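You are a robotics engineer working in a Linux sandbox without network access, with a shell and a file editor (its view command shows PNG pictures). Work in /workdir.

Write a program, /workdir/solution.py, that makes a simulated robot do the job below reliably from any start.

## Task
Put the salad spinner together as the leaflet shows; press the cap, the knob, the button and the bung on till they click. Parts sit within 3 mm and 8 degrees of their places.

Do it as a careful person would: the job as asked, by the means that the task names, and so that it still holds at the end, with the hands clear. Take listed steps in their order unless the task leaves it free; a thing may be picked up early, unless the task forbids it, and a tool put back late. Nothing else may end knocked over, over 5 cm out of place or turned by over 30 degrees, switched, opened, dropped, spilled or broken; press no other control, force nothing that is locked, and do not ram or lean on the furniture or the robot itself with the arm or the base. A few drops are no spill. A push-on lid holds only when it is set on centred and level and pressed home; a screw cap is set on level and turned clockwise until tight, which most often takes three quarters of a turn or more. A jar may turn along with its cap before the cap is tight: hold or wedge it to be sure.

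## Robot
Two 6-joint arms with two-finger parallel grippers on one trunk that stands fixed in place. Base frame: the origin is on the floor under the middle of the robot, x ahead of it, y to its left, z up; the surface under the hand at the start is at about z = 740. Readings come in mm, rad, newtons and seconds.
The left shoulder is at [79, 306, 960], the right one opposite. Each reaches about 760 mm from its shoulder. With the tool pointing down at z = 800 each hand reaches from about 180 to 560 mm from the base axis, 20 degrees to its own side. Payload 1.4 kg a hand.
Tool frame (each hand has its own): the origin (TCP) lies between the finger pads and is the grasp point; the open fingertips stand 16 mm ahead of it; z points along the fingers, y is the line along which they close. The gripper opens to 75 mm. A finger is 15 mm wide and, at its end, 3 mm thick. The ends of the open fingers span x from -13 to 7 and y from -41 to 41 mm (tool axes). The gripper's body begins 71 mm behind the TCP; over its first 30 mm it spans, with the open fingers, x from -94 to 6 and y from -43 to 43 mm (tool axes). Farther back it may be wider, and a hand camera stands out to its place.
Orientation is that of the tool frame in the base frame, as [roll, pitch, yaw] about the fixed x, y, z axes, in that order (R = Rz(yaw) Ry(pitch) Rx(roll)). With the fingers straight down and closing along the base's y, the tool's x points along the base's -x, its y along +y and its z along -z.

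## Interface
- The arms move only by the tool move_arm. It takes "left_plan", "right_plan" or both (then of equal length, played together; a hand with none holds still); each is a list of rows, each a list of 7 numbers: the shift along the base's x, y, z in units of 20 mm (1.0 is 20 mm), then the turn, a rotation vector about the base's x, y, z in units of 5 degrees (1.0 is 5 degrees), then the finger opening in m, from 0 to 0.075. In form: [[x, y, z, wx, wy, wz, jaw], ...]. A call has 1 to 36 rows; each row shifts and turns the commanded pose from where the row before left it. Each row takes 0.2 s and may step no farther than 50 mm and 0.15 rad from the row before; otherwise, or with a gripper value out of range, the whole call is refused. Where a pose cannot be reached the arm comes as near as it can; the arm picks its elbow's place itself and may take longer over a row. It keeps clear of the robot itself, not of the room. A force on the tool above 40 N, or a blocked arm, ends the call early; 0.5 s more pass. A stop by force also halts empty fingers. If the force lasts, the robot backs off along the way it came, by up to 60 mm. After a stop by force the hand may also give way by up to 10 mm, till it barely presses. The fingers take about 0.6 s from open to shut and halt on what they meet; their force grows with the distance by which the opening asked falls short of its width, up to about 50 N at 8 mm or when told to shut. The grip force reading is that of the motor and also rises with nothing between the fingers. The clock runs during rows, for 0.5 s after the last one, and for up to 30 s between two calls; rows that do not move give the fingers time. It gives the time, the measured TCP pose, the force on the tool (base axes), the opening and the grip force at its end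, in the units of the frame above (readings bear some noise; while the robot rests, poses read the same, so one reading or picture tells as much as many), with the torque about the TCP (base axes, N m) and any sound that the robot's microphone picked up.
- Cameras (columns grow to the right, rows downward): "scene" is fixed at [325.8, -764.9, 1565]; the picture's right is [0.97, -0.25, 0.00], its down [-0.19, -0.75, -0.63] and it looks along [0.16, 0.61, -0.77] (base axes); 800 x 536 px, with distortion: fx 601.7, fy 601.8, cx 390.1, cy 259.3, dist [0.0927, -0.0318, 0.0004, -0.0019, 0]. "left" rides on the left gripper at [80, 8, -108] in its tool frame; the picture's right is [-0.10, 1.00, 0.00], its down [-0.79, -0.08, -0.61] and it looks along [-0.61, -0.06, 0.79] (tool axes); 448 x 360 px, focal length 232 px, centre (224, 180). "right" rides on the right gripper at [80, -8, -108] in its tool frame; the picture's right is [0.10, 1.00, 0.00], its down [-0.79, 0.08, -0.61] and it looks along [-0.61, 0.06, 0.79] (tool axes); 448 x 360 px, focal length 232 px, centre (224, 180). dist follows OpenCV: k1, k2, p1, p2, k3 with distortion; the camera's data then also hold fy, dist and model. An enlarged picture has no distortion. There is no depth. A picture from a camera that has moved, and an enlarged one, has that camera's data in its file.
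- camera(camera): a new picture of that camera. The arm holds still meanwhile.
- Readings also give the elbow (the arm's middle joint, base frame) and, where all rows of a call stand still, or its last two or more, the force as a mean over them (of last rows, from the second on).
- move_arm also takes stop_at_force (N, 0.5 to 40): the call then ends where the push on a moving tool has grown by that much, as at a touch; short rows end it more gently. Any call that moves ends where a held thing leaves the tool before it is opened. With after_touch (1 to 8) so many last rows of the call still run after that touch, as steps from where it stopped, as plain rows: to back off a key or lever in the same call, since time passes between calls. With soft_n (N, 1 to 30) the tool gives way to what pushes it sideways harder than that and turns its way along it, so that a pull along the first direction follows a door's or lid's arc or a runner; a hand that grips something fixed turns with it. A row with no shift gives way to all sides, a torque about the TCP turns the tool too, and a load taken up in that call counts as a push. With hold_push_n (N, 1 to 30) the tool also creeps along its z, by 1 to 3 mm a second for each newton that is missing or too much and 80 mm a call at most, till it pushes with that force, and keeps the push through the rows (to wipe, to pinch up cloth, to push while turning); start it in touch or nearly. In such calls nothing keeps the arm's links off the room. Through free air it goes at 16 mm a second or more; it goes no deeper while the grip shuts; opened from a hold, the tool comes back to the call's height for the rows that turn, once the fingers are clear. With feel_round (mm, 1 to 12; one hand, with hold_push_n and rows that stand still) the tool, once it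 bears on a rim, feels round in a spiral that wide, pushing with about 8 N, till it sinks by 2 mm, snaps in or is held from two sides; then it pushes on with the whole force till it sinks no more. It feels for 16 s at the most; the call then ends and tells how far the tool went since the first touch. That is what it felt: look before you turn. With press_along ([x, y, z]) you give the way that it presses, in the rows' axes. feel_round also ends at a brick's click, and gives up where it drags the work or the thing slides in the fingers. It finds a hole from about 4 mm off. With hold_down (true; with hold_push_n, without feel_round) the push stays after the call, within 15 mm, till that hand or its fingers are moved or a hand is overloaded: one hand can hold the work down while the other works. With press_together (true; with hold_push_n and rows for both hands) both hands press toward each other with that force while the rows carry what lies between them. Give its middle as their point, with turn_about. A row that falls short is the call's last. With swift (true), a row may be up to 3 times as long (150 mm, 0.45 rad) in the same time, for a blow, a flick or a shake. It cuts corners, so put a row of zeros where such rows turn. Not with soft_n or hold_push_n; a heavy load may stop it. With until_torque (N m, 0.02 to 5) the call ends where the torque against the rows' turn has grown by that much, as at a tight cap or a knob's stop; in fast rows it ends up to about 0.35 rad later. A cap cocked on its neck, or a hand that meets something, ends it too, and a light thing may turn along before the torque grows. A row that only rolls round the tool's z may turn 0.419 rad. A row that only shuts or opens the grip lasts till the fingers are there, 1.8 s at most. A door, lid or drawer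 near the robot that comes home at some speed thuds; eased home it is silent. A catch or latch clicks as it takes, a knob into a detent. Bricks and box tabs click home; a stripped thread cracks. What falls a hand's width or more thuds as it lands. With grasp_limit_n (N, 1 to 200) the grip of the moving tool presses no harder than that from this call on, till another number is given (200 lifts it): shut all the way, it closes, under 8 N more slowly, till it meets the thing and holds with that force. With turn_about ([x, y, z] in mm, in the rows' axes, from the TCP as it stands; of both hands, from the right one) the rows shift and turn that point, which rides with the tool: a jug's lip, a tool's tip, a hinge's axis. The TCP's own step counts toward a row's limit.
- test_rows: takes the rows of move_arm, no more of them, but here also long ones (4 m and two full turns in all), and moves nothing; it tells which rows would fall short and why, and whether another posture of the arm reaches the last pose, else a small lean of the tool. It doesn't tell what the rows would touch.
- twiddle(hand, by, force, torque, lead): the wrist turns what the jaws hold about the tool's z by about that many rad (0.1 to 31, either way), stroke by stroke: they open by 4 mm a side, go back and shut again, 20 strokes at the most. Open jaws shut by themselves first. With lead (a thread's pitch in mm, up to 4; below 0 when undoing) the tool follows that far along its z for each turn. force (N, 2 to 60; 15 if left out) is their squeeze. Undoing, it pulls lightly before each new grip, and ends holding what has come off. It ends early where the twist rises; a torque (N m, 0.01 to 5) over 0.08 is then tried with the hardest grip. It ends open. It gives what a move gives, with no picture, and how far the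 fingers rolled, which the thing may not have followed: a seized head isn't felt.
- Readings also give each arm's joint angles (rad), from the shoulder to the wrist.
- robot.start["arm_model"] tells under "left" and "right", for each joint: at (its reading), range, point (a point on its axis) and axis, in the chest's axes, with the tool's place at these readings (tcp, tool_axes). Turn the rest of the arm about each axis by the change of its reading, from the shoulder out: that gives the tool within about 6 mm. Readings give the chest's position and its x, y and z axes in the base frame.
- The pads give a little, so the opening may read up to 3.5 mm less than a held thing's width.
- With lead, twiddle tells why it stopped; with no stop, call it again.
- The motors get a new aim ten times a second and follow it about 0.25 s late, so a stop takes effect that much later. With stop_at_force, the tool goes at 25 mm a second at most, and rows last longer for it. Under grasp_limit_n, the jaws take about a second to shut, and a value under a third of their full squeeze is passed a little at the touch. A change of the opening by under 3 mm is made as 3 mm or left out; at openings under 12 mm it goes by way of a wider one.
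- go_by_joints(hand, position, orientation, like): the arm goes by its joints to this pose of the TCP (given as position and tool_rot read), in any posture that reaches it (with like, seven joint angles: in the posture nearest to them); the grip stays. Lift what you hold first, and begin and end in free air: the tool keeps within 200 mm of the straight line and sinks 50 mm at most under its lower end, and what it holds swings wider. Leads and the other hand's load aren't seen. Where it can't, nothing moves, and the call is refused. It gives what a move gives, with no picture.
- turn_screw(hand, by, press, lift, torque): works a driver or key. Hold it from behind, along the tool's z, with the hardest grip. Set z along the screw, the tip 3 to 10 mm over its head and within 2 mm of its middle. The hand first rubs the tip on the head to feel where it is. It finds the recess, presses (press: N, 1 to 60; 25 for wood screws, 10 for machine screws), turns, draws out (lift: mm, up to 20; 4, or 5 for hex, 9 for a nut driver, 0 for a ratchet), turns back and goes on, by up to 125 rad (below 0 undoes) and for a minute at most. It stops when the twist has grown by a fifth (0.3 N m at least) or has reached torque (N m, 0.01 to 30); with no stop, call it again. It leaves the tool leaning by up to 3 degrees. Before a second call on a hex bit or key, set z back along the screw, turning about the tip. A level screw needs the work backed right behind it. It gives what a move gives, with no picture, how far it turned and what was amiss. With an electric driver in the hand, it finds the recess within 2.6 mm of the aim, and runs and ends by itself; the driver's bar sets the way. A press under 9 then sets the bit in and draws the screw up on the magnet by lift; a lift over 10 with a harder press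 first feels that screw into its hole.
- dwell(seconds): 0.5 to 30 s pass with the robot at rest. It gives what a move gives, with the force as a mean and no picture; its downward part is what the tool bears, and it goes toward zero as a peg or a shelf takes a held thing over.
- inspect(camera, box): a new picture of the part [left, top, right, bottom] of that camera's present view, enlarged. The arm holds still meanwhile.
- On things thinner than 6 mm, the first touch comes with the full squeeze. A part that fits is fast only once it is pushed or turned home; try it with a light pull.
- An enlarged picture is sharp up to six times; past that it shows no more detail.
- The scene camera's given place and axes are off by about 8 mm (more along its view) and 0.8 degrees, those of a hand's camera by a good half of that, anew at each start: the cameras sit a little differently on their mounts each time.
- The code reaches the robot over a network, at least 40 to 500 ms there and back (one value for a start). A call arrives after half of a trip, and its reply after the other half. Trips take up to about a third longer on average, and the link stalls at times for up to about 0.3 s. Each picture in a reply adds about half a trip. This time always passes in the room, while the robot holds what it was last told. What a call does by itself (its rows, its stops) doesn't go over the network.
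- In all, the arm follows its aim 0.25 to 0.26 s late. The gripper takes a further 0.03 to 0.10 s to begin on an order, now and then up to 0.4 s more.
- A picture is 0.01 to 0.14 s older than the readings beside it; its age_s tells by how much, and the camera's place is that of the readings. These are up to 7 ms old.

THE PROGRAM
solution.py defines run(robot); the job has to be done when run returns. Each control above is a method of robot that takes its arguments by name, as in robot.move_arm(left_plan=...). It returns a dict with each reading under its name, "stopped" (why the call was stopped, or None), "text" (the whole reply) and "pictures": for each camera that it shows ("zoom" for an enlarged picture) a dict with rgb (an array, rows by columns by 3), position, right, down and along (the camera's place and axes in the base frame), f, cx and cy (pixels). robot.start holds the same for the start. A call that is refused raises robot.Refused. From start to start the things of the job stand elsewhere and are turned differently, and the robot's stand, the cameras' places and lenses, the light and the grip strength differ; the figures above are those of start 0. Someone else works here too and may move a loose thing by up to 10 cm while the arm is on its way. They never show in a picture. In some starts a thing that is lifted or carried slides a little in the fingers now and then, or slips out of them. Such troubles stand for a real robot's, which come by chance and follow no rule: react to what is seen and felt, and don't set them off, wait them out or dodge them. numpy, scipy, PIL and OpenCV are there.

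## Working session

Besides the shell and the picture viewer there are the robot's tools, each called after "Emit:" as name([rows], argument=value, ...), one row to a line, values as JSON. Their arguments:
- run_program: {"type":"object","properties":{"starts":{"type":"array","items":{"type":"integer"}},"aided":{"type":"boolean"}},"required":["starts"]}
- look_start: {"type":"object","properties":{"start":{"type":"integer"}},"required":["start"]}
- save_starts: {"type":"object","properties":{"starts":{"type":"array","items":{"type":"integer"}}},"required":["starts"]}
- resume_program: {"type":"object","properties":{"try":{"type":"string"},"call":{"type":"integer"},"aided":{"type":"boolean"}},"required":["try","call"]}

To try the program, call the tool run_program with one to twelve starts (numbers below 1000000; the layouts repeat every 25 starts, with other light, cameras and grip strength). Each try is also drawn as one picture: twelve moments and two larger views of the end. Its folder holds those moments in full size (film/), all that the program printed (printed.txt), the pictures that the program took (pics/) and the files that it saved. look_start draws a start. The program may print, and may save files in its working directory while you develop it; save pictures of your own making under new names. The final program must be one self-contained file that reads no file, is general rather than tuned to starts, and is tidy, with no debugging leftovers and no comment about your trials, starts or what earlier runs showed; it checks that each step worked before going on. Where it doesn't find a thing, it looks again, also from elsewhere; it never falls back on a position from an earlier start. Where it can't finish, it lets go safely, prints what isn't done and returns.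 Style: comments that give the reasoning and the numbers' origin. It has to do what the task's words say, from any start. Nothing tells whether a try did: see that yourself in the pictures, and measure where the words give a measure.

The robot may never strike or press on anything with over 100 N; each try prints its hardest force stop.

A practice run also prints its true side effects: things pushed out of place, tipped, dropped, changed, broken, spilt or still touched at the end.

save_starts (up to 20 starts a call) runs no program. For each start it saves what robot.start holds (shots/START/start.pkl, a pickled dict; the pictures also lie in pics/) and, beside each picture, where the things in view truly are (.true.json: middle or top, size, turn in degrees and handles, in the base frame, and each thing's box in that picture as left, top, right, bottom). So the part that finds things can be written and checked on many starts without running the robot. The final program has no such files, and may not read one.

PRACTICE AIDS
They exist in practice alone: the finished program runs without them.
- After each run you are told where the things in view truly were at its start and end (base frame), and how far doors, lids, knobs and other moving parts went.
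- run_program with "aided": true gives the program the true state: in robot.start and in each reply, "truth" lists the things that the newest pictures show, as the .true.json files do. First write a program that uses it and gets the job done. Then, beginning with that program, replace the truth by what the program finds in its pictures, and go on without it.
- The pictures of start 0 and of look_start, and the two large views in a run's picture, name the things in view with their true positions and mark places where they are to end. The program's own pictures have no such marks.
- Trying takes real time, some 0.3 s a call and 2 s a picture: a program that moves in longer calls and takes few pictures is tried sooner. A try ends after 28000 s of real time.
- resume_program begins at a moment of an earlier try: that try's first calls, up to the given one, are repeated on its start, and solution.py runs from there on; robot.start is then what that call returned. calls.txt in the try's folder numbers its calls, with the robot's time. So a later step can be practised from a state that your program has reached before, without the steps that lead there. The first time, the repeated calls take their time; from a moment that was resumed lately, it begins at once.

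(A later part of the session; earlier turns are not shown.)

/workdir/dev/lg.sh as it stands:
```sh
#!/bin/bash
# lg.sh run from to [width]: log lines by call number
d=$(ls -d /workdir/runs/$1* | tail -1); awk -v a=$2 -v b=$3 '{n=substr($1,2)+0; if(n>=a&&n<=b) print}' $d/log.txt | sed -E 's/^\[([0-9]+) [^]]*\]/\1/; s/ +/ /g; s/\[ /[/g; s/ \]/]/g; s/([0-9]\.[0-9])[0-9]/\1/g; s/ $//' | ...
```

View /workdir/runs/034_start146/film.png

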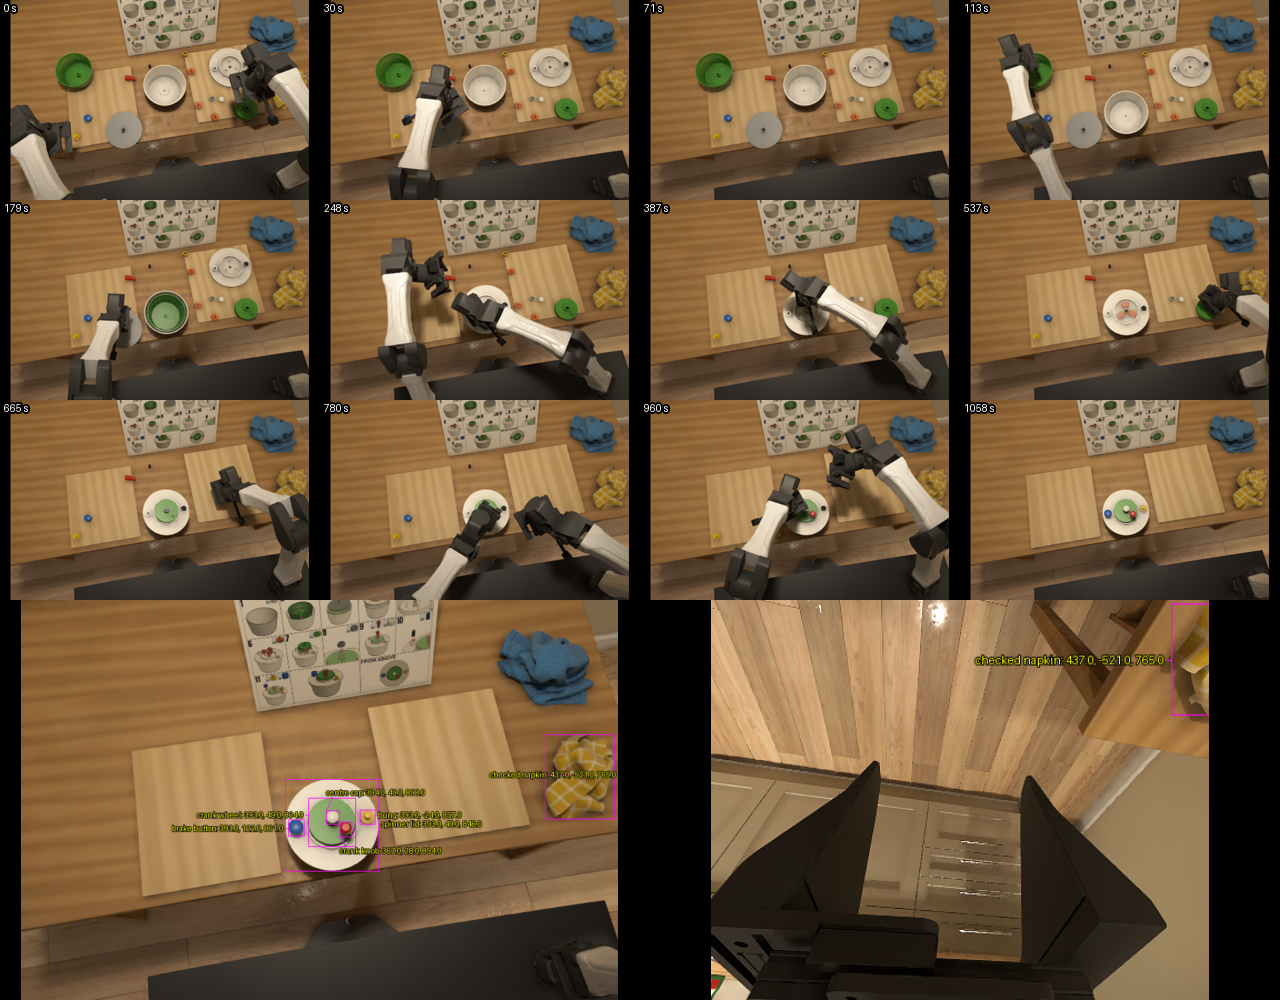

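```bash
cd /workdir && grep -E "^\[(159|16[0-6]) " runs/034_start147/log.txt | cut -c1-330; echo; dev/lg.sh 034_start127 296 345 170 | grep -vE "inspect|test_rows" | head -90
```

```text
[159 252s r314]   fit scene plate not visible
[159 252s r314]   fit scene bowl not visible
[159 252s r314] WORK MOVED?
[161 261s r324] move l 30 [ 418.03 -448.32   -4.05] -> [ 501.8  118.  1024.8] F [-1.7  0.3 -1.9] w 75.0 0.0 stopped in row 30 (left hand): the arm was blocked (arm near the other arm) stops so far: 1
[162 261s r324] test left hand would fall short: row 2, 3, 4, 5 (row 2: the arm would meet the other arm; short by 12.0 mm and 0.052 rad; another posture of the arm reaches the last pose)
[164 264s r326] move l 3 [  0.68   4.71 -50.55] -> [499.2 127.4 971. ] F [ 4.5  1.1 -0.4] w 75.0 0.1  stops so far: 1
[166 264s r328]   fit left px0.3 wheel m0.65 n33 s2.7 ok d [-4.04 -0.39  3.56] [-0.17  0.21 -0.26]
[166 264s r328]   fit left px0.8 plate m0.89 n91 s1.2 ok d [ 0.79 -0.65 -0.5 ] [-0.07 -0.01 -0.03]
[166 264s r328]   fit left px0.7 bowl m0.71 n139 s1.0 ok d [-0.52 -0.06 -0.65] [ 0.21  0.02 -1.49]

296 move r 8 [4.3 3.7 -12.2] -> [435.8 -7.1 919.2] F [-3.8 -3.5 -1.2] w 12.6 57.2
296 steer 46.6 at [3.2 2.2 46.4] slant 0.7 doubt 0.5
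297 move r 7 [-2.2 -1.6 -10.3] -> [433.2 -10.4 904.7] F [3.7 3.5 1.1] w 12.6 56.8
297 steer 34.5 at [-0.3 -0.4 31.9] slant 0.4 doubt 0.6
298 move r 4 [0.4 0.3 -11.6] -> [433.2 -9.3 893.] F [1.4 -0.1 -0.2] w 12.6 56.8
298 steer 20.3 at [0.2 0.0 20.2] slant 0.6 doubt 0.6
300 fit right px4.6 lid m0.6 n376 s0.9 ok d [-0.0 0.1 0.5] [0.0 0.0 -0.0]
300 fit right px4.9 planet m0.8 n84 s0.0 ok d [-0.0 0.0 0.0] [0.1 -0.0 -0.]
300 fit scene px3.5 lid m0.7 n498 s0.1 ok d [-0.0 -0.0 0.0] [0.0 -0.0 -0.0]
300 fit scene px3.5 planet m0.9 n14 s0.3 ok d [-0.0 0.1 0.0] [-0.1 -0.0 0.0]
300 seen at [-0.3 -0.4 20.0] slant 0.5 doubt 0.2
301 move r 2 [0.9 0.8 -3.5] -> [434.3 -7.8 892.1] F [1.6 -0.2 0.4] w 12.6 57.1
301 steer 18.5 at [1.5 1.3 18.9] slant 0.8 doubt 0.2
303 fit right px4.6 lid m0.7 n370 s2.7 ok d [-0.1 0.3 -0.4] [-0. 0.0 -0.0]
303 fit right px4.9 planet m0.8 n84 s0.1 ok d [0.0 -0.0 -0.0] [0.0 -0.0 0.]
303 fit scene px3.4 lid m0.7 n487 s0.5 ok d [-0.1 -0.0 0.1] [0.0 -0.0 -0.0]
303 fit scene px3.5 planet m0.9 n14 s0.1 ok d [-0.0 0.0 0.0] [-0.0 -0. 0.0]
303 seen at [1.0 0.7 19.7] slant 0.8 doubt 0.1
304 move r 2 [-0.8 -0.5 -0.1] -> [433.2 -8.9 889.7] F [2.8 3.7 1.4] w 12.6 57.0
304 steer 18.0 at [0.3 0.2 16.9] slant 0.6 doubt 0.3
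305 move r 2 [-0.3 -0.2 -1.7] -> [433.4 -8.9 887.2] F [4.4 3.8 0.4] w 12.6 57.1
305 steer 15.2 at [0.5 0.2 14.4] slant 0.6 doubt 0.3
306 move r 2 [-0.4 -0.2 -2.] -> [433.2 -9.1 884.8] F [5. 3.5 0.9] w 12.6 56.7
306 steer 12.4 at [0.2 0.1 11.9] slant 0.7 doubt 0.3
307 move r 2 [0.0 0.0 -1.8] -> [432.7 -9.4 883.1] F [5.1 3.5 0.5] w 12.6 57.2
307 steer 10.3 at [-0.2 -0.2 10.2] slant 0.7 doubt 0.3
308 move r 4 [-0.0 -0. -9.6] -> [432.9 -9.4 880.7] F [3.4 2.4 10.4] w 12.6 57.5
308 steer 3.3 at [0.1 -0.1 7.9] slant 1.4 doubt 0.4
309 move r 4 [-3.4 -2.6 4.2] -> [432.6 -9.4 881.7] F [-1.7 -2.5 0.1] w 12.6 57.6
311 fit right px4.8 lid m0.6 n389 s0.5 ok d [-0.5 -0.5 -0.2] [-0.0 0.1 0.0]
311 fit right px4.8 planet m0.8 n82 s0.1 ok d [-0.0 -0.0 -0.0] [-0.0 0.2 0.]
311 fit scene px3.4 lid m0.7 n539 s0.5 ok d [-0.2 0. 0.1] [0.1 -0.1 -0.1]
311 fit scene px3.5 planet m0.8 n13 s0.1 BAD d [-0.0 0.1 0.0] [-0.1 0.0 0.0]
311 seen at [-0.1 -0.1 9.6] slant 1.0 doubt 0.4
311 CAUGHT
312 move r 4 [-1.2 1.3 5.5] -> [432.9 -9.3 887.6] F [-4.6 -4.9 -0.2] w 12.6 56.8
312 steer 15.6 at [0.2 0.3 14.8] slant 0.2 doubt 0.5
313 move r 3 [3.6 2.5 1.0] -> [433. -8.4 887.7] F [0. -0.1 -0.3] w 12.6 57.1
313 steer 14.8 at [0.5 0.9 14.9] slant 0.2 doubt 0.5
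314 move r 3 [-0.6 -1.2 -6.9] -> [433.5 -9.5 881.8] F [4. 3.3 5.6] w 12.6 56.9
314 steer 8.0 at [0.5 0.5 9.0] slant 0.1 doubt 0.6
315 move r 3 [-0.5 -0.5 -7.] -> [432.7 -9.5 880.2] F [3.3 1.8 13.5] w 12.6 56.8
315 steer 2.1 at [-0.2 0.6 7.5] slant 0.5 doubt 0.6
316 move r 4 [-3.7 -2.7 5.4] -> [432.5 -9.4 880.9] F [-3.9 -3.6 2.] w 12.6 56.9
318 fit right px4.8 lid m0.6 n385 s0.6 ok d [-0.7 -0.2 -0.5] [-0.1 0.0 0.1]
318 fit right px4.8 planet m0.8 n82 s0.3 ok d [-0.2 -0.0 0.2] [-0.2 0.2 0.0]
318 fit scene px3.4 lid m0.7 n554 s0.2 ok d [-0.1 0.1 0.1] [0.0 -0.0 -0.1]
318 fit scene px3.5 planet m0.8 n15 s0.1 ok d [-0. 0.0 0.0] [-0.1 0.1 0.0]
318 seen at [-0.4 0.2 9.4] slant 0.5 doubt 0.3
318 CAUGHT
319 move r 3 [0.3 -0.8 4.5] -> [432.2 -9.9 881.9] F [0.4 -0.9 -0.7] w 12.6 56.6
319 steer 15.5 at [-0.3 0.3 9.9] slant 0.5 doubt 0.3
320 move r 2 [0.4 -0.3 -0.0] -> [432.8 -10.3 883.1] F [-3.2 -2.5 -1.4] w 12.6 56.6
320 steer 10.0 at [0.0 0.1 11.1] slant 0.5 doubt 0.3
321 move r 4 [3.5 2.5 -5.2] -> [433.2 -10.2 881.] F [3.4 1.4 7.5] w 12.6 56.8
321 steer 4.2 at [0.5 0.3 9.0] slant 0.4 doubt 0.4
322 move r 3 [-3.5 -2.6 4.2] -> [432.5 -10.3 883.2] F [-4.7 -3.5 -1.5] w 12.6 56.9
324 fit right px4.7 lid m0.6 n384 s0.2 ok d [-0.4 -0.4 0.2] [-0.0 0.0 0.1]
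324 fit right px4.8 planet m0.8 n83 s0.0 ok d [0.0 -0.0 -0.1] [-0. 0.1 0.]
324 fit scene px3.4 lid m0.7 n553 s0.1 ok d [-0. -0.0 0.1] [0.0 -0.0 -0.0]
324 fit scene px3.5 planet m0.9 n15 s0.1 ok d [0.0 0.1 0.0] [-0.1 -0.0 0.0]
324 seen at [-0.3 -0.1 11.1] slant 0.5 doubt 0.2
325 move r 8 [0.1 -0.0 15.4] -> [430.2 -12.5 898.1] F [-4.3 -3.2 -0.7] w 12.6 57.0
325 steer 28.0 at [-2.1 -1.7 25.7] slant 1.0 doubt 0.4
325 TROUBLE the planet does not go down to its place
327 move r 28 [-128.2 -168.6 -101.2] -> [299.8 -183.1 797.1] F [-0.5 0.4 1.1] w 12.6 56.6
328 fit right px0.8 bowl m0.7 n47 s1.3 ok d [0.3 0.2 1.1] [0.2 0.0 -0.0]
328 fit right px0.8 lid m0.8 n50 s2.1 ok d [-0.3 0.7 -1.1] [0.3 -0.0 0.0]
328 fit right plate not visible
329 fit right px5.4 planet m0.8 n105 s0.0 ok d [0.0 -0.0 0.0] [0. -0.0 0.]
330 move r 7 [-2.3 -1.6 -17.9] -> [297.4 -184.9 779.6] F [-1. 0.3 1.2] w 12.6 56.9
331 move r 4 [-0.0 0.6 -6.6] -> [297.2 -185. 773.9] F [-0.5 -0.7 3.8] w 12.6 56.8
332 move r 2 [0. 0. 0.] -> [297.3 -184.9 774.2] F [0.4 0.1 0.3] w 22.6 0.0
333 move r 6 [-2.7 -1.6 32.3] -> [296.6 -185.1 802.7] F [-0.3 -0.2 -1.5] w 22.6 0.1
334 fit right px5.0 planet m0.7 n153 s0.5 ok d [0.2 1.3 0.6] [0.4 0.2 -0.]
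336 move r 8 [31.7 -64.8 11.1] -> [328.2 -247.1 814.7] F [-2.7 -0.1 0.8] w 75.0 0.1
337 fit right px0.7 bowl m0.8 n33 s0.2 ok d [0.5 -0.2 -0.0] [-0.0 -0.0 -0.0]
337 fit right lid not visible
337 fit right plate not visible
340 move r 19 [-13.7 231.3 117.0] -> [316.2 -19.5 932.9] F [-2.5 -2.3 -1.] w 75.0 0.0
341 fit right bowl not visible
341 fit right px0.9 lid m0.6 n590 s0.9 ok d [-0.9 -0.2 -0.2] [-0.0 0.0 0.0]
341 fit right plate not visible
341 fit right px0.5 wheel m0.8 n39 s1.8 ok d [1.7 -0.3 -0.2] [-0.0 -0.1 0.1]
343 EXAMINE planet t0:2.5 t0:2.5 t180:2.2
345 fit right px3.4 planet m0.7 n95 s0.3 ok d [0.0 -0.6 -0.3] [-0.0 -0.1 0.0]
345 fit scene planet not visible
345 ===== planet right from [283. -182. 757.] t0 lean 5>5 w 14 drop 1.0 cost 1.9/1.9
```

```bash
cd /workdir && sed -n 118,222p src/20_shapes.py; for r in runs/03[24]_* runs/02[89]_* runs/030_*; do grep -B1 -E "CAUGHT" $r/log.txt | grep -E "seen" | awk -v r=$r '{print r, $0}' | cut -c6-110; done
```

```text
def lathe(*profile, teeth=None):
    return Turned((0, 0, profile), teeth=teeth)


def pin(x, y, radius, foot, top):
    return x, y, [(radius, foot), (radius, top - 1), (radius - 1, top), (0, top)]


def dome(radius, foot):
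    return [(radius, foot), (0.93 * radius, foot + 1.1), (0.78 * radius, foot + 1.9), (0.45 * radius, foot + 2.7),
            (0, foot + 3)]


def socket(x, outer, inner, foot, top):
    return x, 0, [(outer, foot), (outer, top), (inner + 1, top), (inner, top - 1), (inner, foot)]


# The parts' measures come from enlarged pictures of them.
PLANET_PINS = [25.5 * np.array([np.cos(a), np.sin(a)]) for a in np.radians([90, 210, 330])]
BRAKE_X, BUNG_X, CRANK_X = -73.0, 73.0, 33.0
SHAPES = {
    "bowl": lathe((0, 0), (66, 0), (72, 5), (90, 100), (87, 100), (68.5, 5), (3.5, 5), (3.5, 30), (0, 30)),
    "basket": lathe((4.5, 0), (62, 0), (78, 78), (76, 78), (60.7, 4), (9, 4), (9, 20),
                    (4.5, 20), (4.5, 0)),
    "plate": lathe((0, 0), (72, 0), (72, 5.3), (79, 5.3), (79, 8.3), (5.95, 8.3), (5.95, 73.1), (5, 74.3), (0, 74.3)),
    "lid": Turned((0, 0, [(6.7, 8), (92, 8), (92, 0), (95, 0), (95, 11), (53, 11), (53, 23),
                          (49, 23), (48, 22), (48, 11), (6.7, 11), (6.7, 8)]),
                  socket(BRAKE_X, 11, 6.4, 11, 25), socket(BUNG_X, 14.5, 10.8, 11, 19),
                  *[pin(x, y, 3, 11, 27) for x, y in PLANET_PINS]),
    "sun": lathe((6.5, 0), (11.8, 0), (11.8, 10), (9.4, 10), (9.4, 19), (6.5, 19), (6.5, 0), teeth=11.8),
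    "planet": lathe((3.5, 0), (16.4, 0), (16.4, 10), (7, 10), (7, 19), (3.5, 19), (3.5, 0), teeth=16.4),
    "wheel": Turned((0, 0, [(6.7, 0), (47, 0), (47, 25), (12, 25), (12, 37), (6.7, 37), (6.7, 0)]),
                    pin(CRANK_X, 0, 4, 25, 41)),
    "collar": lathe((6.5, 0), (11, 0), (11, 9), (6.5, 9), (6.5, 0)),
    "knob": lathe((0, 17), (4.3, 17), (4.3, 0), (7.8, 0), (7.8, 17.7), (11.4, 30), (11.4, 44), (6.9, 49), (0, 49)),
    "cap": lathe((0, 9), (6.4, 9), (6.4, 0), (12, 0), *dome(12, 12)),
    "plunger": lathe((0, 0), (5, 0), (6, 1), (6, 22.4), (5, 23.4), (0, 23.4)),
    "button": lathe((0, 17), (11.4, 17), (11.4, 0), (15, 0), *dome(15, 20)),
    "bung": lathe((0, 0), (9.3, 0), (10.5, 1.2), (10.5, 6), (14.5, 6), (14.5, 9), (6.5, 9), (6.5, 22),
                  (5.5, 23), (0, 23)),
}
CRANK_PIN = Turned(pin(0, 0, 4, 0, 16))
REVERSIBLE = "collar", "plunger"  # the same either way up
LYING = {"planet": (90, 130), "knob": (83,), "bung": (122,)}  # their tilts when fallen over; the others' is 90
TABLE_Z, BOARD_Z = 740.0, 748.0
BOARD_HALF = np.array([167.5, 150.0])
BOARD = Wire([(x, y, 0) for x, y in BOARD_HALF * [(1, 1), (1, -1), (-1, -1), (-1, 1), (1, 1)]])


class Convex:
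    """The hull of some points, thought larger by pad."""

    def __init__(self, points, pad=0.0):
        hull = ConvexHull(np.array(points, float))
        self.corners, self.pad = hull.points[hull.vertices], pad
        self.planes = np.unique(np.round(hull.equations, 4), axis=0)
        self.middle = (self.corners.min(0) + self.corners.max(0)) / 2
        self.size = norm(self.corners - self.middle).max() + pad

    def distance(self, points):
        """A lower bound of each point's distance, negative inside."""
        return (points @ self.planes[:, :3].T + self.planes[:, 3]).max(1) - self.pad

    def blocks(self, points, eye, margin):
        above = points @ self.planes[:, :3].T + self.planes[:, 3] - margin
        rate = (eye - points) @ self.planes[:, :3].T
        crossing = -above / np.where(rate == 0, 1e-9, rate)
        return np.where(rate < 0, crossing, 0).max(1, initial=0) < np.where(rate < 0, 1, crossing).min(1, initial=1)


def box(xs, ys, zs, pad=0.0):
    return Convex(list(itertools.product(xs, ys, zs)), pad)


# A finger as its own camera shows it: (z, x of its slanting back, thickness). Its front
# edge runs straight at x = 6. The pad grips about the point PAD.
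FINGER = [(13.2, -7.1, 3.0), (-11.8, -28.6, 7.6), (-45.5, -57.7, 21.9), (-71, -72, 26)]
PAD = np.array([-1.5, 0, 10])
HAND_BODY = box((-94, 6), (-43, 43), (-101, -71), 3)  # as the robot's description gives it
WRIST = Convex([(x, y, z) for z, r in ((-101, 32), (-190, 62), (-275, 62))
                for x in (-44 - r, -44 + r) for y in (-r, r)], 3)
BOOM = box((-15, 80), (-12, 12), (-126, -112), 3)
CAMERA_BOX = box((72, 101), (-19, 19), (-131, -102), 3)
SIGHT = Convex([(x, y, z) for x, z, r in ((70, -90, 3), (14, -8, 7)) for y in (-r, r) for x in (x - r, x + r)])  # camera to pads
ARM_LINK = box((-55, 55), (-45, 45), (-40, 300))


@functools.cache
def hand_pieces(width):
    """Convex pieces of the hand at this opening, in the tool's frame; the fingers come first."""
    pieces = []
    for side in (1, -1):
        rings = [[(x, side * (width / 2 + y), z) for x in (6, back) for y in (0, thick)]
                 for z, back, thick in FINGER]
        tip = [(6, side * (width / 2 + y), 16) for y in (0, 2.5)]
        pieces += [Convex(tip + rings[0] + rings[1]), Convex(rings[1] + rings[2] + rings[3])]
    return pieces + [HAND_BODY, WRIST, BOOM, CAMERA_BOX]


def finger_edges(width):
    """The edges of the open fingers that their own camera sees best."""
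    paths = [[(6, 2.5, 16), (6, 7.6, -11.8), (6, 21.9, -45.5)],
             [(4.7, 0.13, 16), (-7.1, -0.35, 13.2), (-36.5, 1.2, -20.9)]]
    return Wire(*[[(x, side * (width / 2 + y), z) for x, y, z in path] for path in paths for side in (1, -1)])
032_start127 [741 970s r1358]   seen at [-1.22  0.23 34.71] slant 1.0 doubt 1.11
032_start127 [749 979s r1376]   seen at [-1.46  0.27 33.99] slant 0.4 doubt 1.32
032_start130 [326 483s r555]   seen at [0.51 0.9  2.51] slant 0.2 doubt 1.28
032_start134 [298 328s r428]   seen at [-1.22  0.04  2.46] slant 0.5 doubt 0.63
032_start137 [460 531s r730]   seen at [ 1.04 -0.8  34.75] slant 1.2 doubt 0.85
032_start137 [468 539s r748]   seen at [ 2.17  1.67 34.77] slant 0.8 doubt 1.23
032_start138 [515 598s r795]   seen at [-0.28 -0.06  5.04] slant 0.5 doubt 0.43
032_start138 [523 606s r817]   seen at [-0.36 -0.17  4.01] slant 1.0 doubt 0.48
034_start127 [311 413s r573]   seen at [-0.16 -0.13  9.64] slant 1.0 doubt 0.44
034_start127 [318 421s r589]   seen at [-0.41  0.29  9.47] slant 0.5 doubt 0.30
034_start127 [515 678s r973]   seen at [-2.82 -0.7  34.91] slant 1.1 doubt 0.67
034_start140 [323 393s r555]   seen at [-0.17  0.07 13.25] slant 0.6 doubt 0.29
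034_start145 [450 542s r810]   seen at [-1.5 -2.2 35.8] slant 1.1 doubt 0.60
034_start146 [219 276s r383]   seen at [-0.31 -0.33  2.78] slant 0.2 doubt 1.07
028_start106 [543 606s r811]   seen at [ 0.48 -0.06 10.53] slant 0.4 doubt 0.52
028_start106 [550 612s r827]   seen at [-0.27 -0.52 12.83] slant 0.4 doubt 0.65
028_start114 [338 371s r460]   seen at [ 0.38 -0.27  9.4 ] slant 0.6 doubt 0.57
028_start114 [344 376s r471]   seen at [-0.42 -1.13 15.22] slant 0.2 doubt 0.60
028_start124 [261 321s r379]   seen at [-0.43  0.53  2.08] slant 1.1 doubt 0.70
028_start124 [436 515s r624]   seen at [-0.36  0.24  9.24] slant 0.6 doubt 0.29grep: runs/030_start106/log.txt: No such file or directory
```

```bash
cd /workdir && cat src/10_geometry.py && sed -n 1,117p src/20_shapes.py && sed -n 1,59p src/40_fitting.py
```

```text
import contextlib
import functools
import itertools
import re

import cv2
import numpy as np
from scipy.spatial import ConvexHull, cKDTree
from scipy.spatial.transform import Rotation

# ======================================================================================
# Poses (4 x 4 matrices; mm and rad) and the arms' kinematics
# ======================================================================================

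UP = np.array([0.0, 0.0, 1.0])
DEG = np.pi / 180


class Trouble(Exception):
    """A step did not work out; the caller may try again."""


def norm(v):
    return np.linalg.norm(v, axis=-1)


def unit(v):
    v = np.asarray(v, float)
    return v / (norm(v)[..., None] + 1e-12)


def wrap(angle):
    return (angle + np.pi) % (2 * np.pi) - np.pi


def skew(v):
    return np.array([[0, -v[2], v[1]], [v[2], 0, -v[0]], [-v[1], v[0], 0]])


def rotation(vector):
    return cv2.Rodrigues(np.array(vector, float))[0]


def rotation_vector(R):
    return Rotation.from_matrix(R).as_rotvec()


def pose(position=(0, 0, 0), R=None):
    T = np.zeros(np.shape(position)[:-1] + (4, 4)) + np.eye(4)
    T[..., :3, 3] = position
    if R is not None:
        T[..., :3, :3] = R
    return T


def about(axis, angle):
    """The pose, or stack of poses, that turns about axis 0, 1 or 2."""
    T = np.tile(np.eye(4), np.shape(angle) + (1, 1))
    i, j = (axis + 1) % 3, (axis + 2) % 3
    T[..., i, i] = T[..., j, j] = np.cos(angle)
    T[..., j, i] = np.sin(angle)
    T[..., i, j] = -np.sin(angle)
    return T


def inverse(T):
    return np.linalg.inv(T)


def put(T, points):
    return np.asarray(points, float) @ T[:3, :3].T + T[:3, 3]


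def raised(T, height):
    return pose(UP * height) @ T


def nudged(T, step):
    """T shifted by step[:3] and turned about its own origin by step[3:]."""
    return pose(T[:3, 3] + step[:3], rotation(step[3:]) @ T[:3, :3])


def step_to(goal, T):
    """The step that nudges T into goal."""
    return np.r_[goal[:3, 3] - T[:3, 3], rotation_vector(goal[:3, :3] @ T[:3, :3].T)]


def lever(offset):
    """Carries a small motion (shift, turn) of a body over to the point at this offset."""
    A = np.eye(6)
    A[:3, 3:] = -skew(offset)
    return A


def both(R):
    """Turns the shift and the turn of a small motion into other axes."""
    return np.kron(np.eye(2), R)


def tilt_of(T):
    return np.arccos(np.clip(T[2, 2], -1, 1))


def yaw_of(T):
    return np.arctan2(T[1, 0], T[0, 0])


def leaning(heading, lean):
    """A tool that points down, leaning with its fingers along heading, the camera behind."""
    return about(2, heading) @ about(1, np.pi - lean)


# Lengths and ranges are those of robot.start["arm_model"]. The joints as counted here:
# azimuth, shoulder, elbow bend, wrist pitch, wrist swing, roll.
ARM_BASE = {"left": np.array([60.0, 300, 960]), "right": np.array([60.0, -300, 960])}
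SHOULDER_OUT, UPPER_ARM, FOREARM, FOREARM_KINK, WRIST_LINK = 20.0, 264.0, 252.2, 0.2402, 74.0
TCP_FROM_WRIST = np.array([44.0, 0, 165.5])
# The least bend keeps the arm 5 mm short of straight, where it could not correct its reach.
JOINT_LOW = np.array([-2.0, -1.536, 0.28, -1.536, -1.3, -2.059])
JOINT_HIGH = np.array([2.0, 2.059, 2.81, 1.536, 1.3, 2.059])


def bearing_of(side, point):
    x, y, _ = point - ARM_BASE[side]
    return np.arctan2(y, x)


def joints_for(side, T, least_bend=0.0):
    """Joint angles for a tool pose or a stack of them. Beyond reach, the arm points that way."""
    wrist = T[..., :3, 3] - T[..., :3, :3] @ TCP_FROM_WRIST - ARM_BASE[side]
    azimuth = np.arctan2(wrist[..., 1], wrist[..., 0])
    local = about(2, -azimuth) @ T
    pitch = np.arctan2(local[..., 0, 2], local[..., 2, 2]) % (2 * np.pi)
    swing = -np.arcsin(np.clip(local[..., 1, 2], -1, 1))
    roll = np.arctan2(local[..., 1, 0], local[..., 1, 1])
    out = norm(wrist[..., :2]) - SHOULDER_OUT - WRIST_LINK * np.sin(pitch)
    up = wrist[..., 2] - WRIST_LINK * np.cos(pitch)
    cosine = (out ** 2 + up ** 2 - UPPER_ARM ** 2 - FOREARM ** 2) / (2 * UPPER_ARM * FOREARM)
    bend = np.arccos(np.clip(cosine, -1, np.cos(least_bend)))
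    shoulder = np.arctan2(out, up) - np.arctan2(FOREARM * np.sin(bend),
                                                UPPER_ARM + FOREARM * np.cos(bend))
    return np.stack([azimuth, shoulder, bend, pitch - shoulder - bend - FOREARM_KINK, swing, roll], -1)


def links_at(side, q):
    """The frames after each of the six joints, and last the tool's."""
    T, frames = pose(ARM_BASE[side]), []
    offsets = [(0, 0, 0), (SHOULDER_OUT, 0, 0), UP * UPPER_ARM, UP * FOREARM, UP * WRIST_LINK, (0, 0, 0)]
    for offset, axis, angle in zip(offsets, (2, 1, 1, 1, 0, 2), q + [0, 0, 0, FOREARM_KINK, 0, 0]):
        T = T @ pose(offset) @ about(axis, angle)
        frames.append(T)
    return frames + [T @ pose(TCP_FROM_WRIST)]


def tool_at(side, q):
    return links_at(side, q)[-1]


def joint_effects(side, q):
    """The tool's small motion (shift, turn) for each joint's."""
    *links, tool = links_at(side, q)
    axes = np.array([T[:3, axis] for T, axis in zip(links, (2, 1, 1, 1, 0, 2))])
    return np.c_[np.cross(axes, tool[:3, 3] - np.array(links)[:, :3, 3]), axes].T

# ======================================================================================
# Shapes: the parts, the boards and the hand
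# ======================================================================================


class Turned:
    """Solids of revolution about upright axes, each (x, y, profile).

    A profile lists (radius, height) from the bottom, up the outside and over the top.
    The circles at the radius `teeth` are those of a gear's jagged rim; grip widths show that
    it bears 1.9 mm farther in."""

    def __init__(self, *solids, teeth=None):
        bands, creases, cloud = [], [], []
        for x, y, profile in solids:
            p = np.array(profile, float)
            run = np.diff(p, axis=0)
            normals = unit(run[:, ::-1] * [1, -1])
            bands += [(x, y, *a, *b, *n) for a, b, n in zip(p, p[1:], normals)]
            closed = np.allclose(p[0], p[-1])
            for i, corner in enumerate(p[:len(p) - closed]):
                a, b = normals[i - 1 if i or closed else 0], normals[min(i, len(normals) - 1)]
                bend = np.arctan2(a[0] * b[1] - a[1] * b[0], a @ b)
                if not closed and i in (0, len(p) - 1):
                    bend = np.pi / 2  # an open end meets another solid
                if corner[0] > 0:
                    creases.append((x, y, *corner, *a, *b, bend))
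        self.bands, self.creases, self.teeth = np.array(bands), np.array(creases), teeth
        for x, y, r0, z0, r1, z1, _, _ in bands:
            gap = np.clip(max(r0, r1) / 7, 3, 9)
            for share in np.linspace(0, 1, int(np.hypot(r1 - r0, z1 - z0) / gap) + 2):
                r = min(r0 + share * (r1 - r0), teeth - 1.9 if teeth else np.inf)
                a = np.linspace(0, 2 * np.pi, int(2 * np.pi * r / gap) + 1, endpoint=False)
                cloud += zip(x + r * np.cos(a), y + r * np.sin(a), 0 * a + z0 + share * (z1 - z0))
        # The outward-facing bands' hulls together make the silhouette.
        ring = about(2, np.arange(0, 360, 15) * DEG)[:, :3, 0]
        self.hulls = [np.r_[r0 * ring + (x, y, z0), r1 * ring + (x, y, z1)]
                      for x, y, r0, z0, r1, z1, outward, _ in bands if outward > 0.05]
        self.cloud = np.unique(np.round(cloud, 2), axis=0)
        self.radius, self.height = norm(self.cloud[:, :2]).max(), self.cloud[:, 2].max()
        self.middle = UP * self.height / 2
        self.size = np.hypot(teeth or self.radius, self.height / 2)
        self.flip = pose(2 * self.middle) @ about(0, np.pi)
        self.large = self.radius > 20

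    def top(self, points):
        """The height of the upper surface over or under each point, leaving out pins and sockets."""
        _, _, r0, z0, r1, z1, _, _ = self.bands[(self.bands[:, 7] > 0.05) & (self.bands[:, 2] > 15)].T
        share = (norm(points[:, None, :2]) - r0) / (r1 - r0)
        heights = z0 + np.clip(share, 0, 1) * (z1 - z0)
        return np.where((share >= 0) & ((share <= 1) | (r1 < 15)), heights, -np.inf).max(1)

    def blocks(self, points, eye):
        """Which of the lines from the points to the eye run through the shape."""
        x0, y0, r0, z0, r1, z1 = self.bands[:, :6].T
        x, y, z = points[:, :1] - x0, points[:, 1:2] - y0, points[:, 2:] - z0
        dx, dy, dz = unit(eye - points).T[..., None]
        flat = z0 == z1
        with np.errstate(all="ignore"):
            t = -z / dz
            r = np.hypot(x + t * dx, y + t * dy)
            hit = flat & (t > 0) & ((r - r0) * (r - r1) <= 0)
            slope = (r1 - r0) / np.where(flat, 1, z1 - z0)
            r = r0 + slope * z
            a, b = dx * dx + dy * dy - (slope * dz) ** 2, x * dx + y * dy - r * slope * dz
            root = np.sqrt(b * b - a * (x * x + y * y - r * r))
            for t in ((-b - root) / a, (-b + root) / a):
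                share = (z + t * dz) / (z1 - z0)
                hit |= ~flat & (t > 0) & (share >= 0) & (share <= 1)
        return hit.any(1)

    def edges(self, eye, gap):
        """Points on the creases and outlines that the eye sees, their tangents, and their
        outward normals (zero where the edge is no outline)."""
        creases = self.creases
        if self.teeth and gap < 1.5:  # so fine a look would see the single teeth
            creases = creases[creases[:, 2] != self.teeth]
        counts = np.clip(2 * np.pi * creases[:, 2] / gap, 10, 240).astype(int)
        a = np.concatenate([np.arange(n) * 2 * np.pi / n for n in counts])
        c = np.repeat(creases, counts, axis=0)
        out = np.c_[np.cos(a), np.sin(a), 0 * a]
        points = out * c[:, 2:3] + c[:, [0, 1, 3]]
        sides = out * c[:, 4:5] + UP * c[:, 5:6], out * c[:, 6:7] + UP * c[:, 7:8]
        one, other = ((side * (eye - points)).sum(1) > 0 for side in sides)
        outline = (one != other) & (c[:, 8] > 0)
        sharp = np.abs(c[:, 8]) > 32 * DEG  # a softer bend shows only as an outline
        rows = [np.c_[points, -out[:, 1], out[:, 0], 0 * a, sum(sides), outline][outline | one & other & sharp]]
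        for x, y, r0, z0, r1, z1, nr, nz in self.bands[self.bands[:, 6] > 0.05]:
            grazing = (r0 - nz * (eye[2] - z0) / nr) / np.hypot(eye[0] - x, eye[1] - y)
            if abs(grazing) >= 1:
                continue
            n = int(np.clip(np.hypot(r1 - r0, z1 - z0) / gap, 1, 40))
            for a in np.arctan2(eye[1] - y, eye[0] - x) + np.arccos(grazing) * np.array([-1, 1]):
                out = np.array([np.cos(a), np.sin(a), 0])
                run = out * (r1 - r0) + UP * (z1 - z0)
                rows.append(np.c_[out * r0 + (x, y, z0) + (np.arange(n)[:, None] + 0.5) / n * run,
                                  np.tile(np.r_[run, out * nr + UP * nz, 1], (n, 1))])
        rows = np.vstack(rows)
        rows = rows[~self.blocks(rows[:, :3] + 0.15 * rows[:, 6:9], eye)]
        return rows[:, :3], unit(rows[:, 3:6]), rows[:, 6:9] * rows[:, 9:]


class Wire:
    """Straight edges along paths of points."""

    def __init__(self, *paths):
        self.lines = [pair for path in paths for pair in itertools.pairwise(np.array(path, float))]
        self.middle = np.mean(self.lines, axis=(0, 1))
        self.size = norm(np.array(self.lines) - self.middle).max()

    def edges(self, eye, gap):
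        rows = [np.r_[a + share * (b - a), unit(b - a)] for a, b in self.lines
                for share in np.linspace(0, 1, int(norm(b - a) / gap) + 3)[1:-1]]
        rows = np.array(rows)
        return rows[:, :3], rows[:, 3:], 0 * rows[:, 3:]


# ======================================================================================
# Laying a shape's edges on those of a picture
# ======================================================================================

FAINT = 0.02  # an edge of this contrast (in log brightness) is as likely grain as not
# In logarithms an edge is as strong in the shade as in the light; DARK is added first, to keep
# the grain of the darks down. TONES turns red, green and blue into brightness and two hues.
DARK, TONES = 25, np.float32([[1 / 3, 1.5, 0], [1 / 3, -1.5, 1], [1 / 3, 0, -1]])


class View:
    """A picture, free of distortion, with the camera that took it."""

    def __init__(self, camera, picture):
        self.camera, self.rgb, self.f = camera, picture["rgb"], picture["f"]
        self.centre = np.array([picture["cx"], picture["cy"]]) - 0.5  # pixel middles are whole
        self.extent = np.array(self.rgb.shape[1::-1])
        if "dist" in picture:
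            K = np.array([[self.f, 0, self.centre[0]], [0, self.f, self.centre[1]], [0, 0, 1]])
            lens = K * [[1, 1, 1], [1, picture["fy"] / self.f, 1], [1, 1, 1]]
            self.rgb = cv2.undistort(self.rgb, lens, np.array(picture["dist"], float), None, K)
        self.blurs = {}

    def pixels(self, points):
        return points[..., :2] / points[..., 2:] * self.f + self.centre

    def shows(self, points, border=3):
        u = self.pixels(points)
        return (points[..., 2] > 20) & np.all((u > border) & (u < self.extent - 1 - border), axis=-1)

    def blurred(self, sigma):
        sigma = round(sigma, 1)
        if sigma not in self.blurs:
            self.blurs[sigma] = cv2.GaussianBlur(self.rgb.astype(np.float32) + DARK, (0, 0), sigma)
        return self.blurs[sigma]

    def contrast(self):
        image = np.log(self.blurred(1.5)) @ TONES
        slope = np.hypot(*(norm(cv2.Sobel(image, -1, i, 1 - i)) / 8 for i in (0, 1)))
        return slope / (slope + FAINT)

    def nearest_edges(self, u, normals, reach):
        """For each pixel, how far along its normal the likeliest edge lies, and how sure it is."""
        sigma = max(0.7, reach / 5)
        steps = np.arange(-1.5 * sigma - reach, reach + 1.6 * sigma, 0.7 * sigma)
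        steps -= steps.mean()
        along = normals[:, ::-1] * [1, -1] * 1.5 * sigma
        at = np.float32((u + along * [[[-1]], [[0]], [[1]]]).reshape(-1, 1, 2)
                        + np.tile(normals, (3, 1))[:, None] * steps[:, None])
        cut = cv2.remap(self.blurred(sigma), at[..., 0], at[..., 1], cv2.INTER_CUBIC,
                        borderMode=cv2.BORDER_REPLICATE).reshape(3, len(u), -1, 3).mean(0)
        rise = (cut[:, 2:] - cut[:, :-2]) / 1.4
        # The edge's place comes from plain differences: logarithms would shift it into the darker side.
        slope, strength = norm(rise / cut.mean(1, keepdims=True) @ TONES), norm(rise / cut[:, 1:-1] @ TONES)[:, 1:-1]
        before, here, after = slope[:, :-2], slope[:, 1:-1], slope[:, 2:]
        sure = strength ** 2 / (strength ** 2 + FAINT ** 2) * ((here >= before) & (here > after))
        best = (np.sqrt(strength) * sure * np.exp(-0.5 * (steps[2:-2] / (0.6 * reach)) ** 2)).argmax(1)
```

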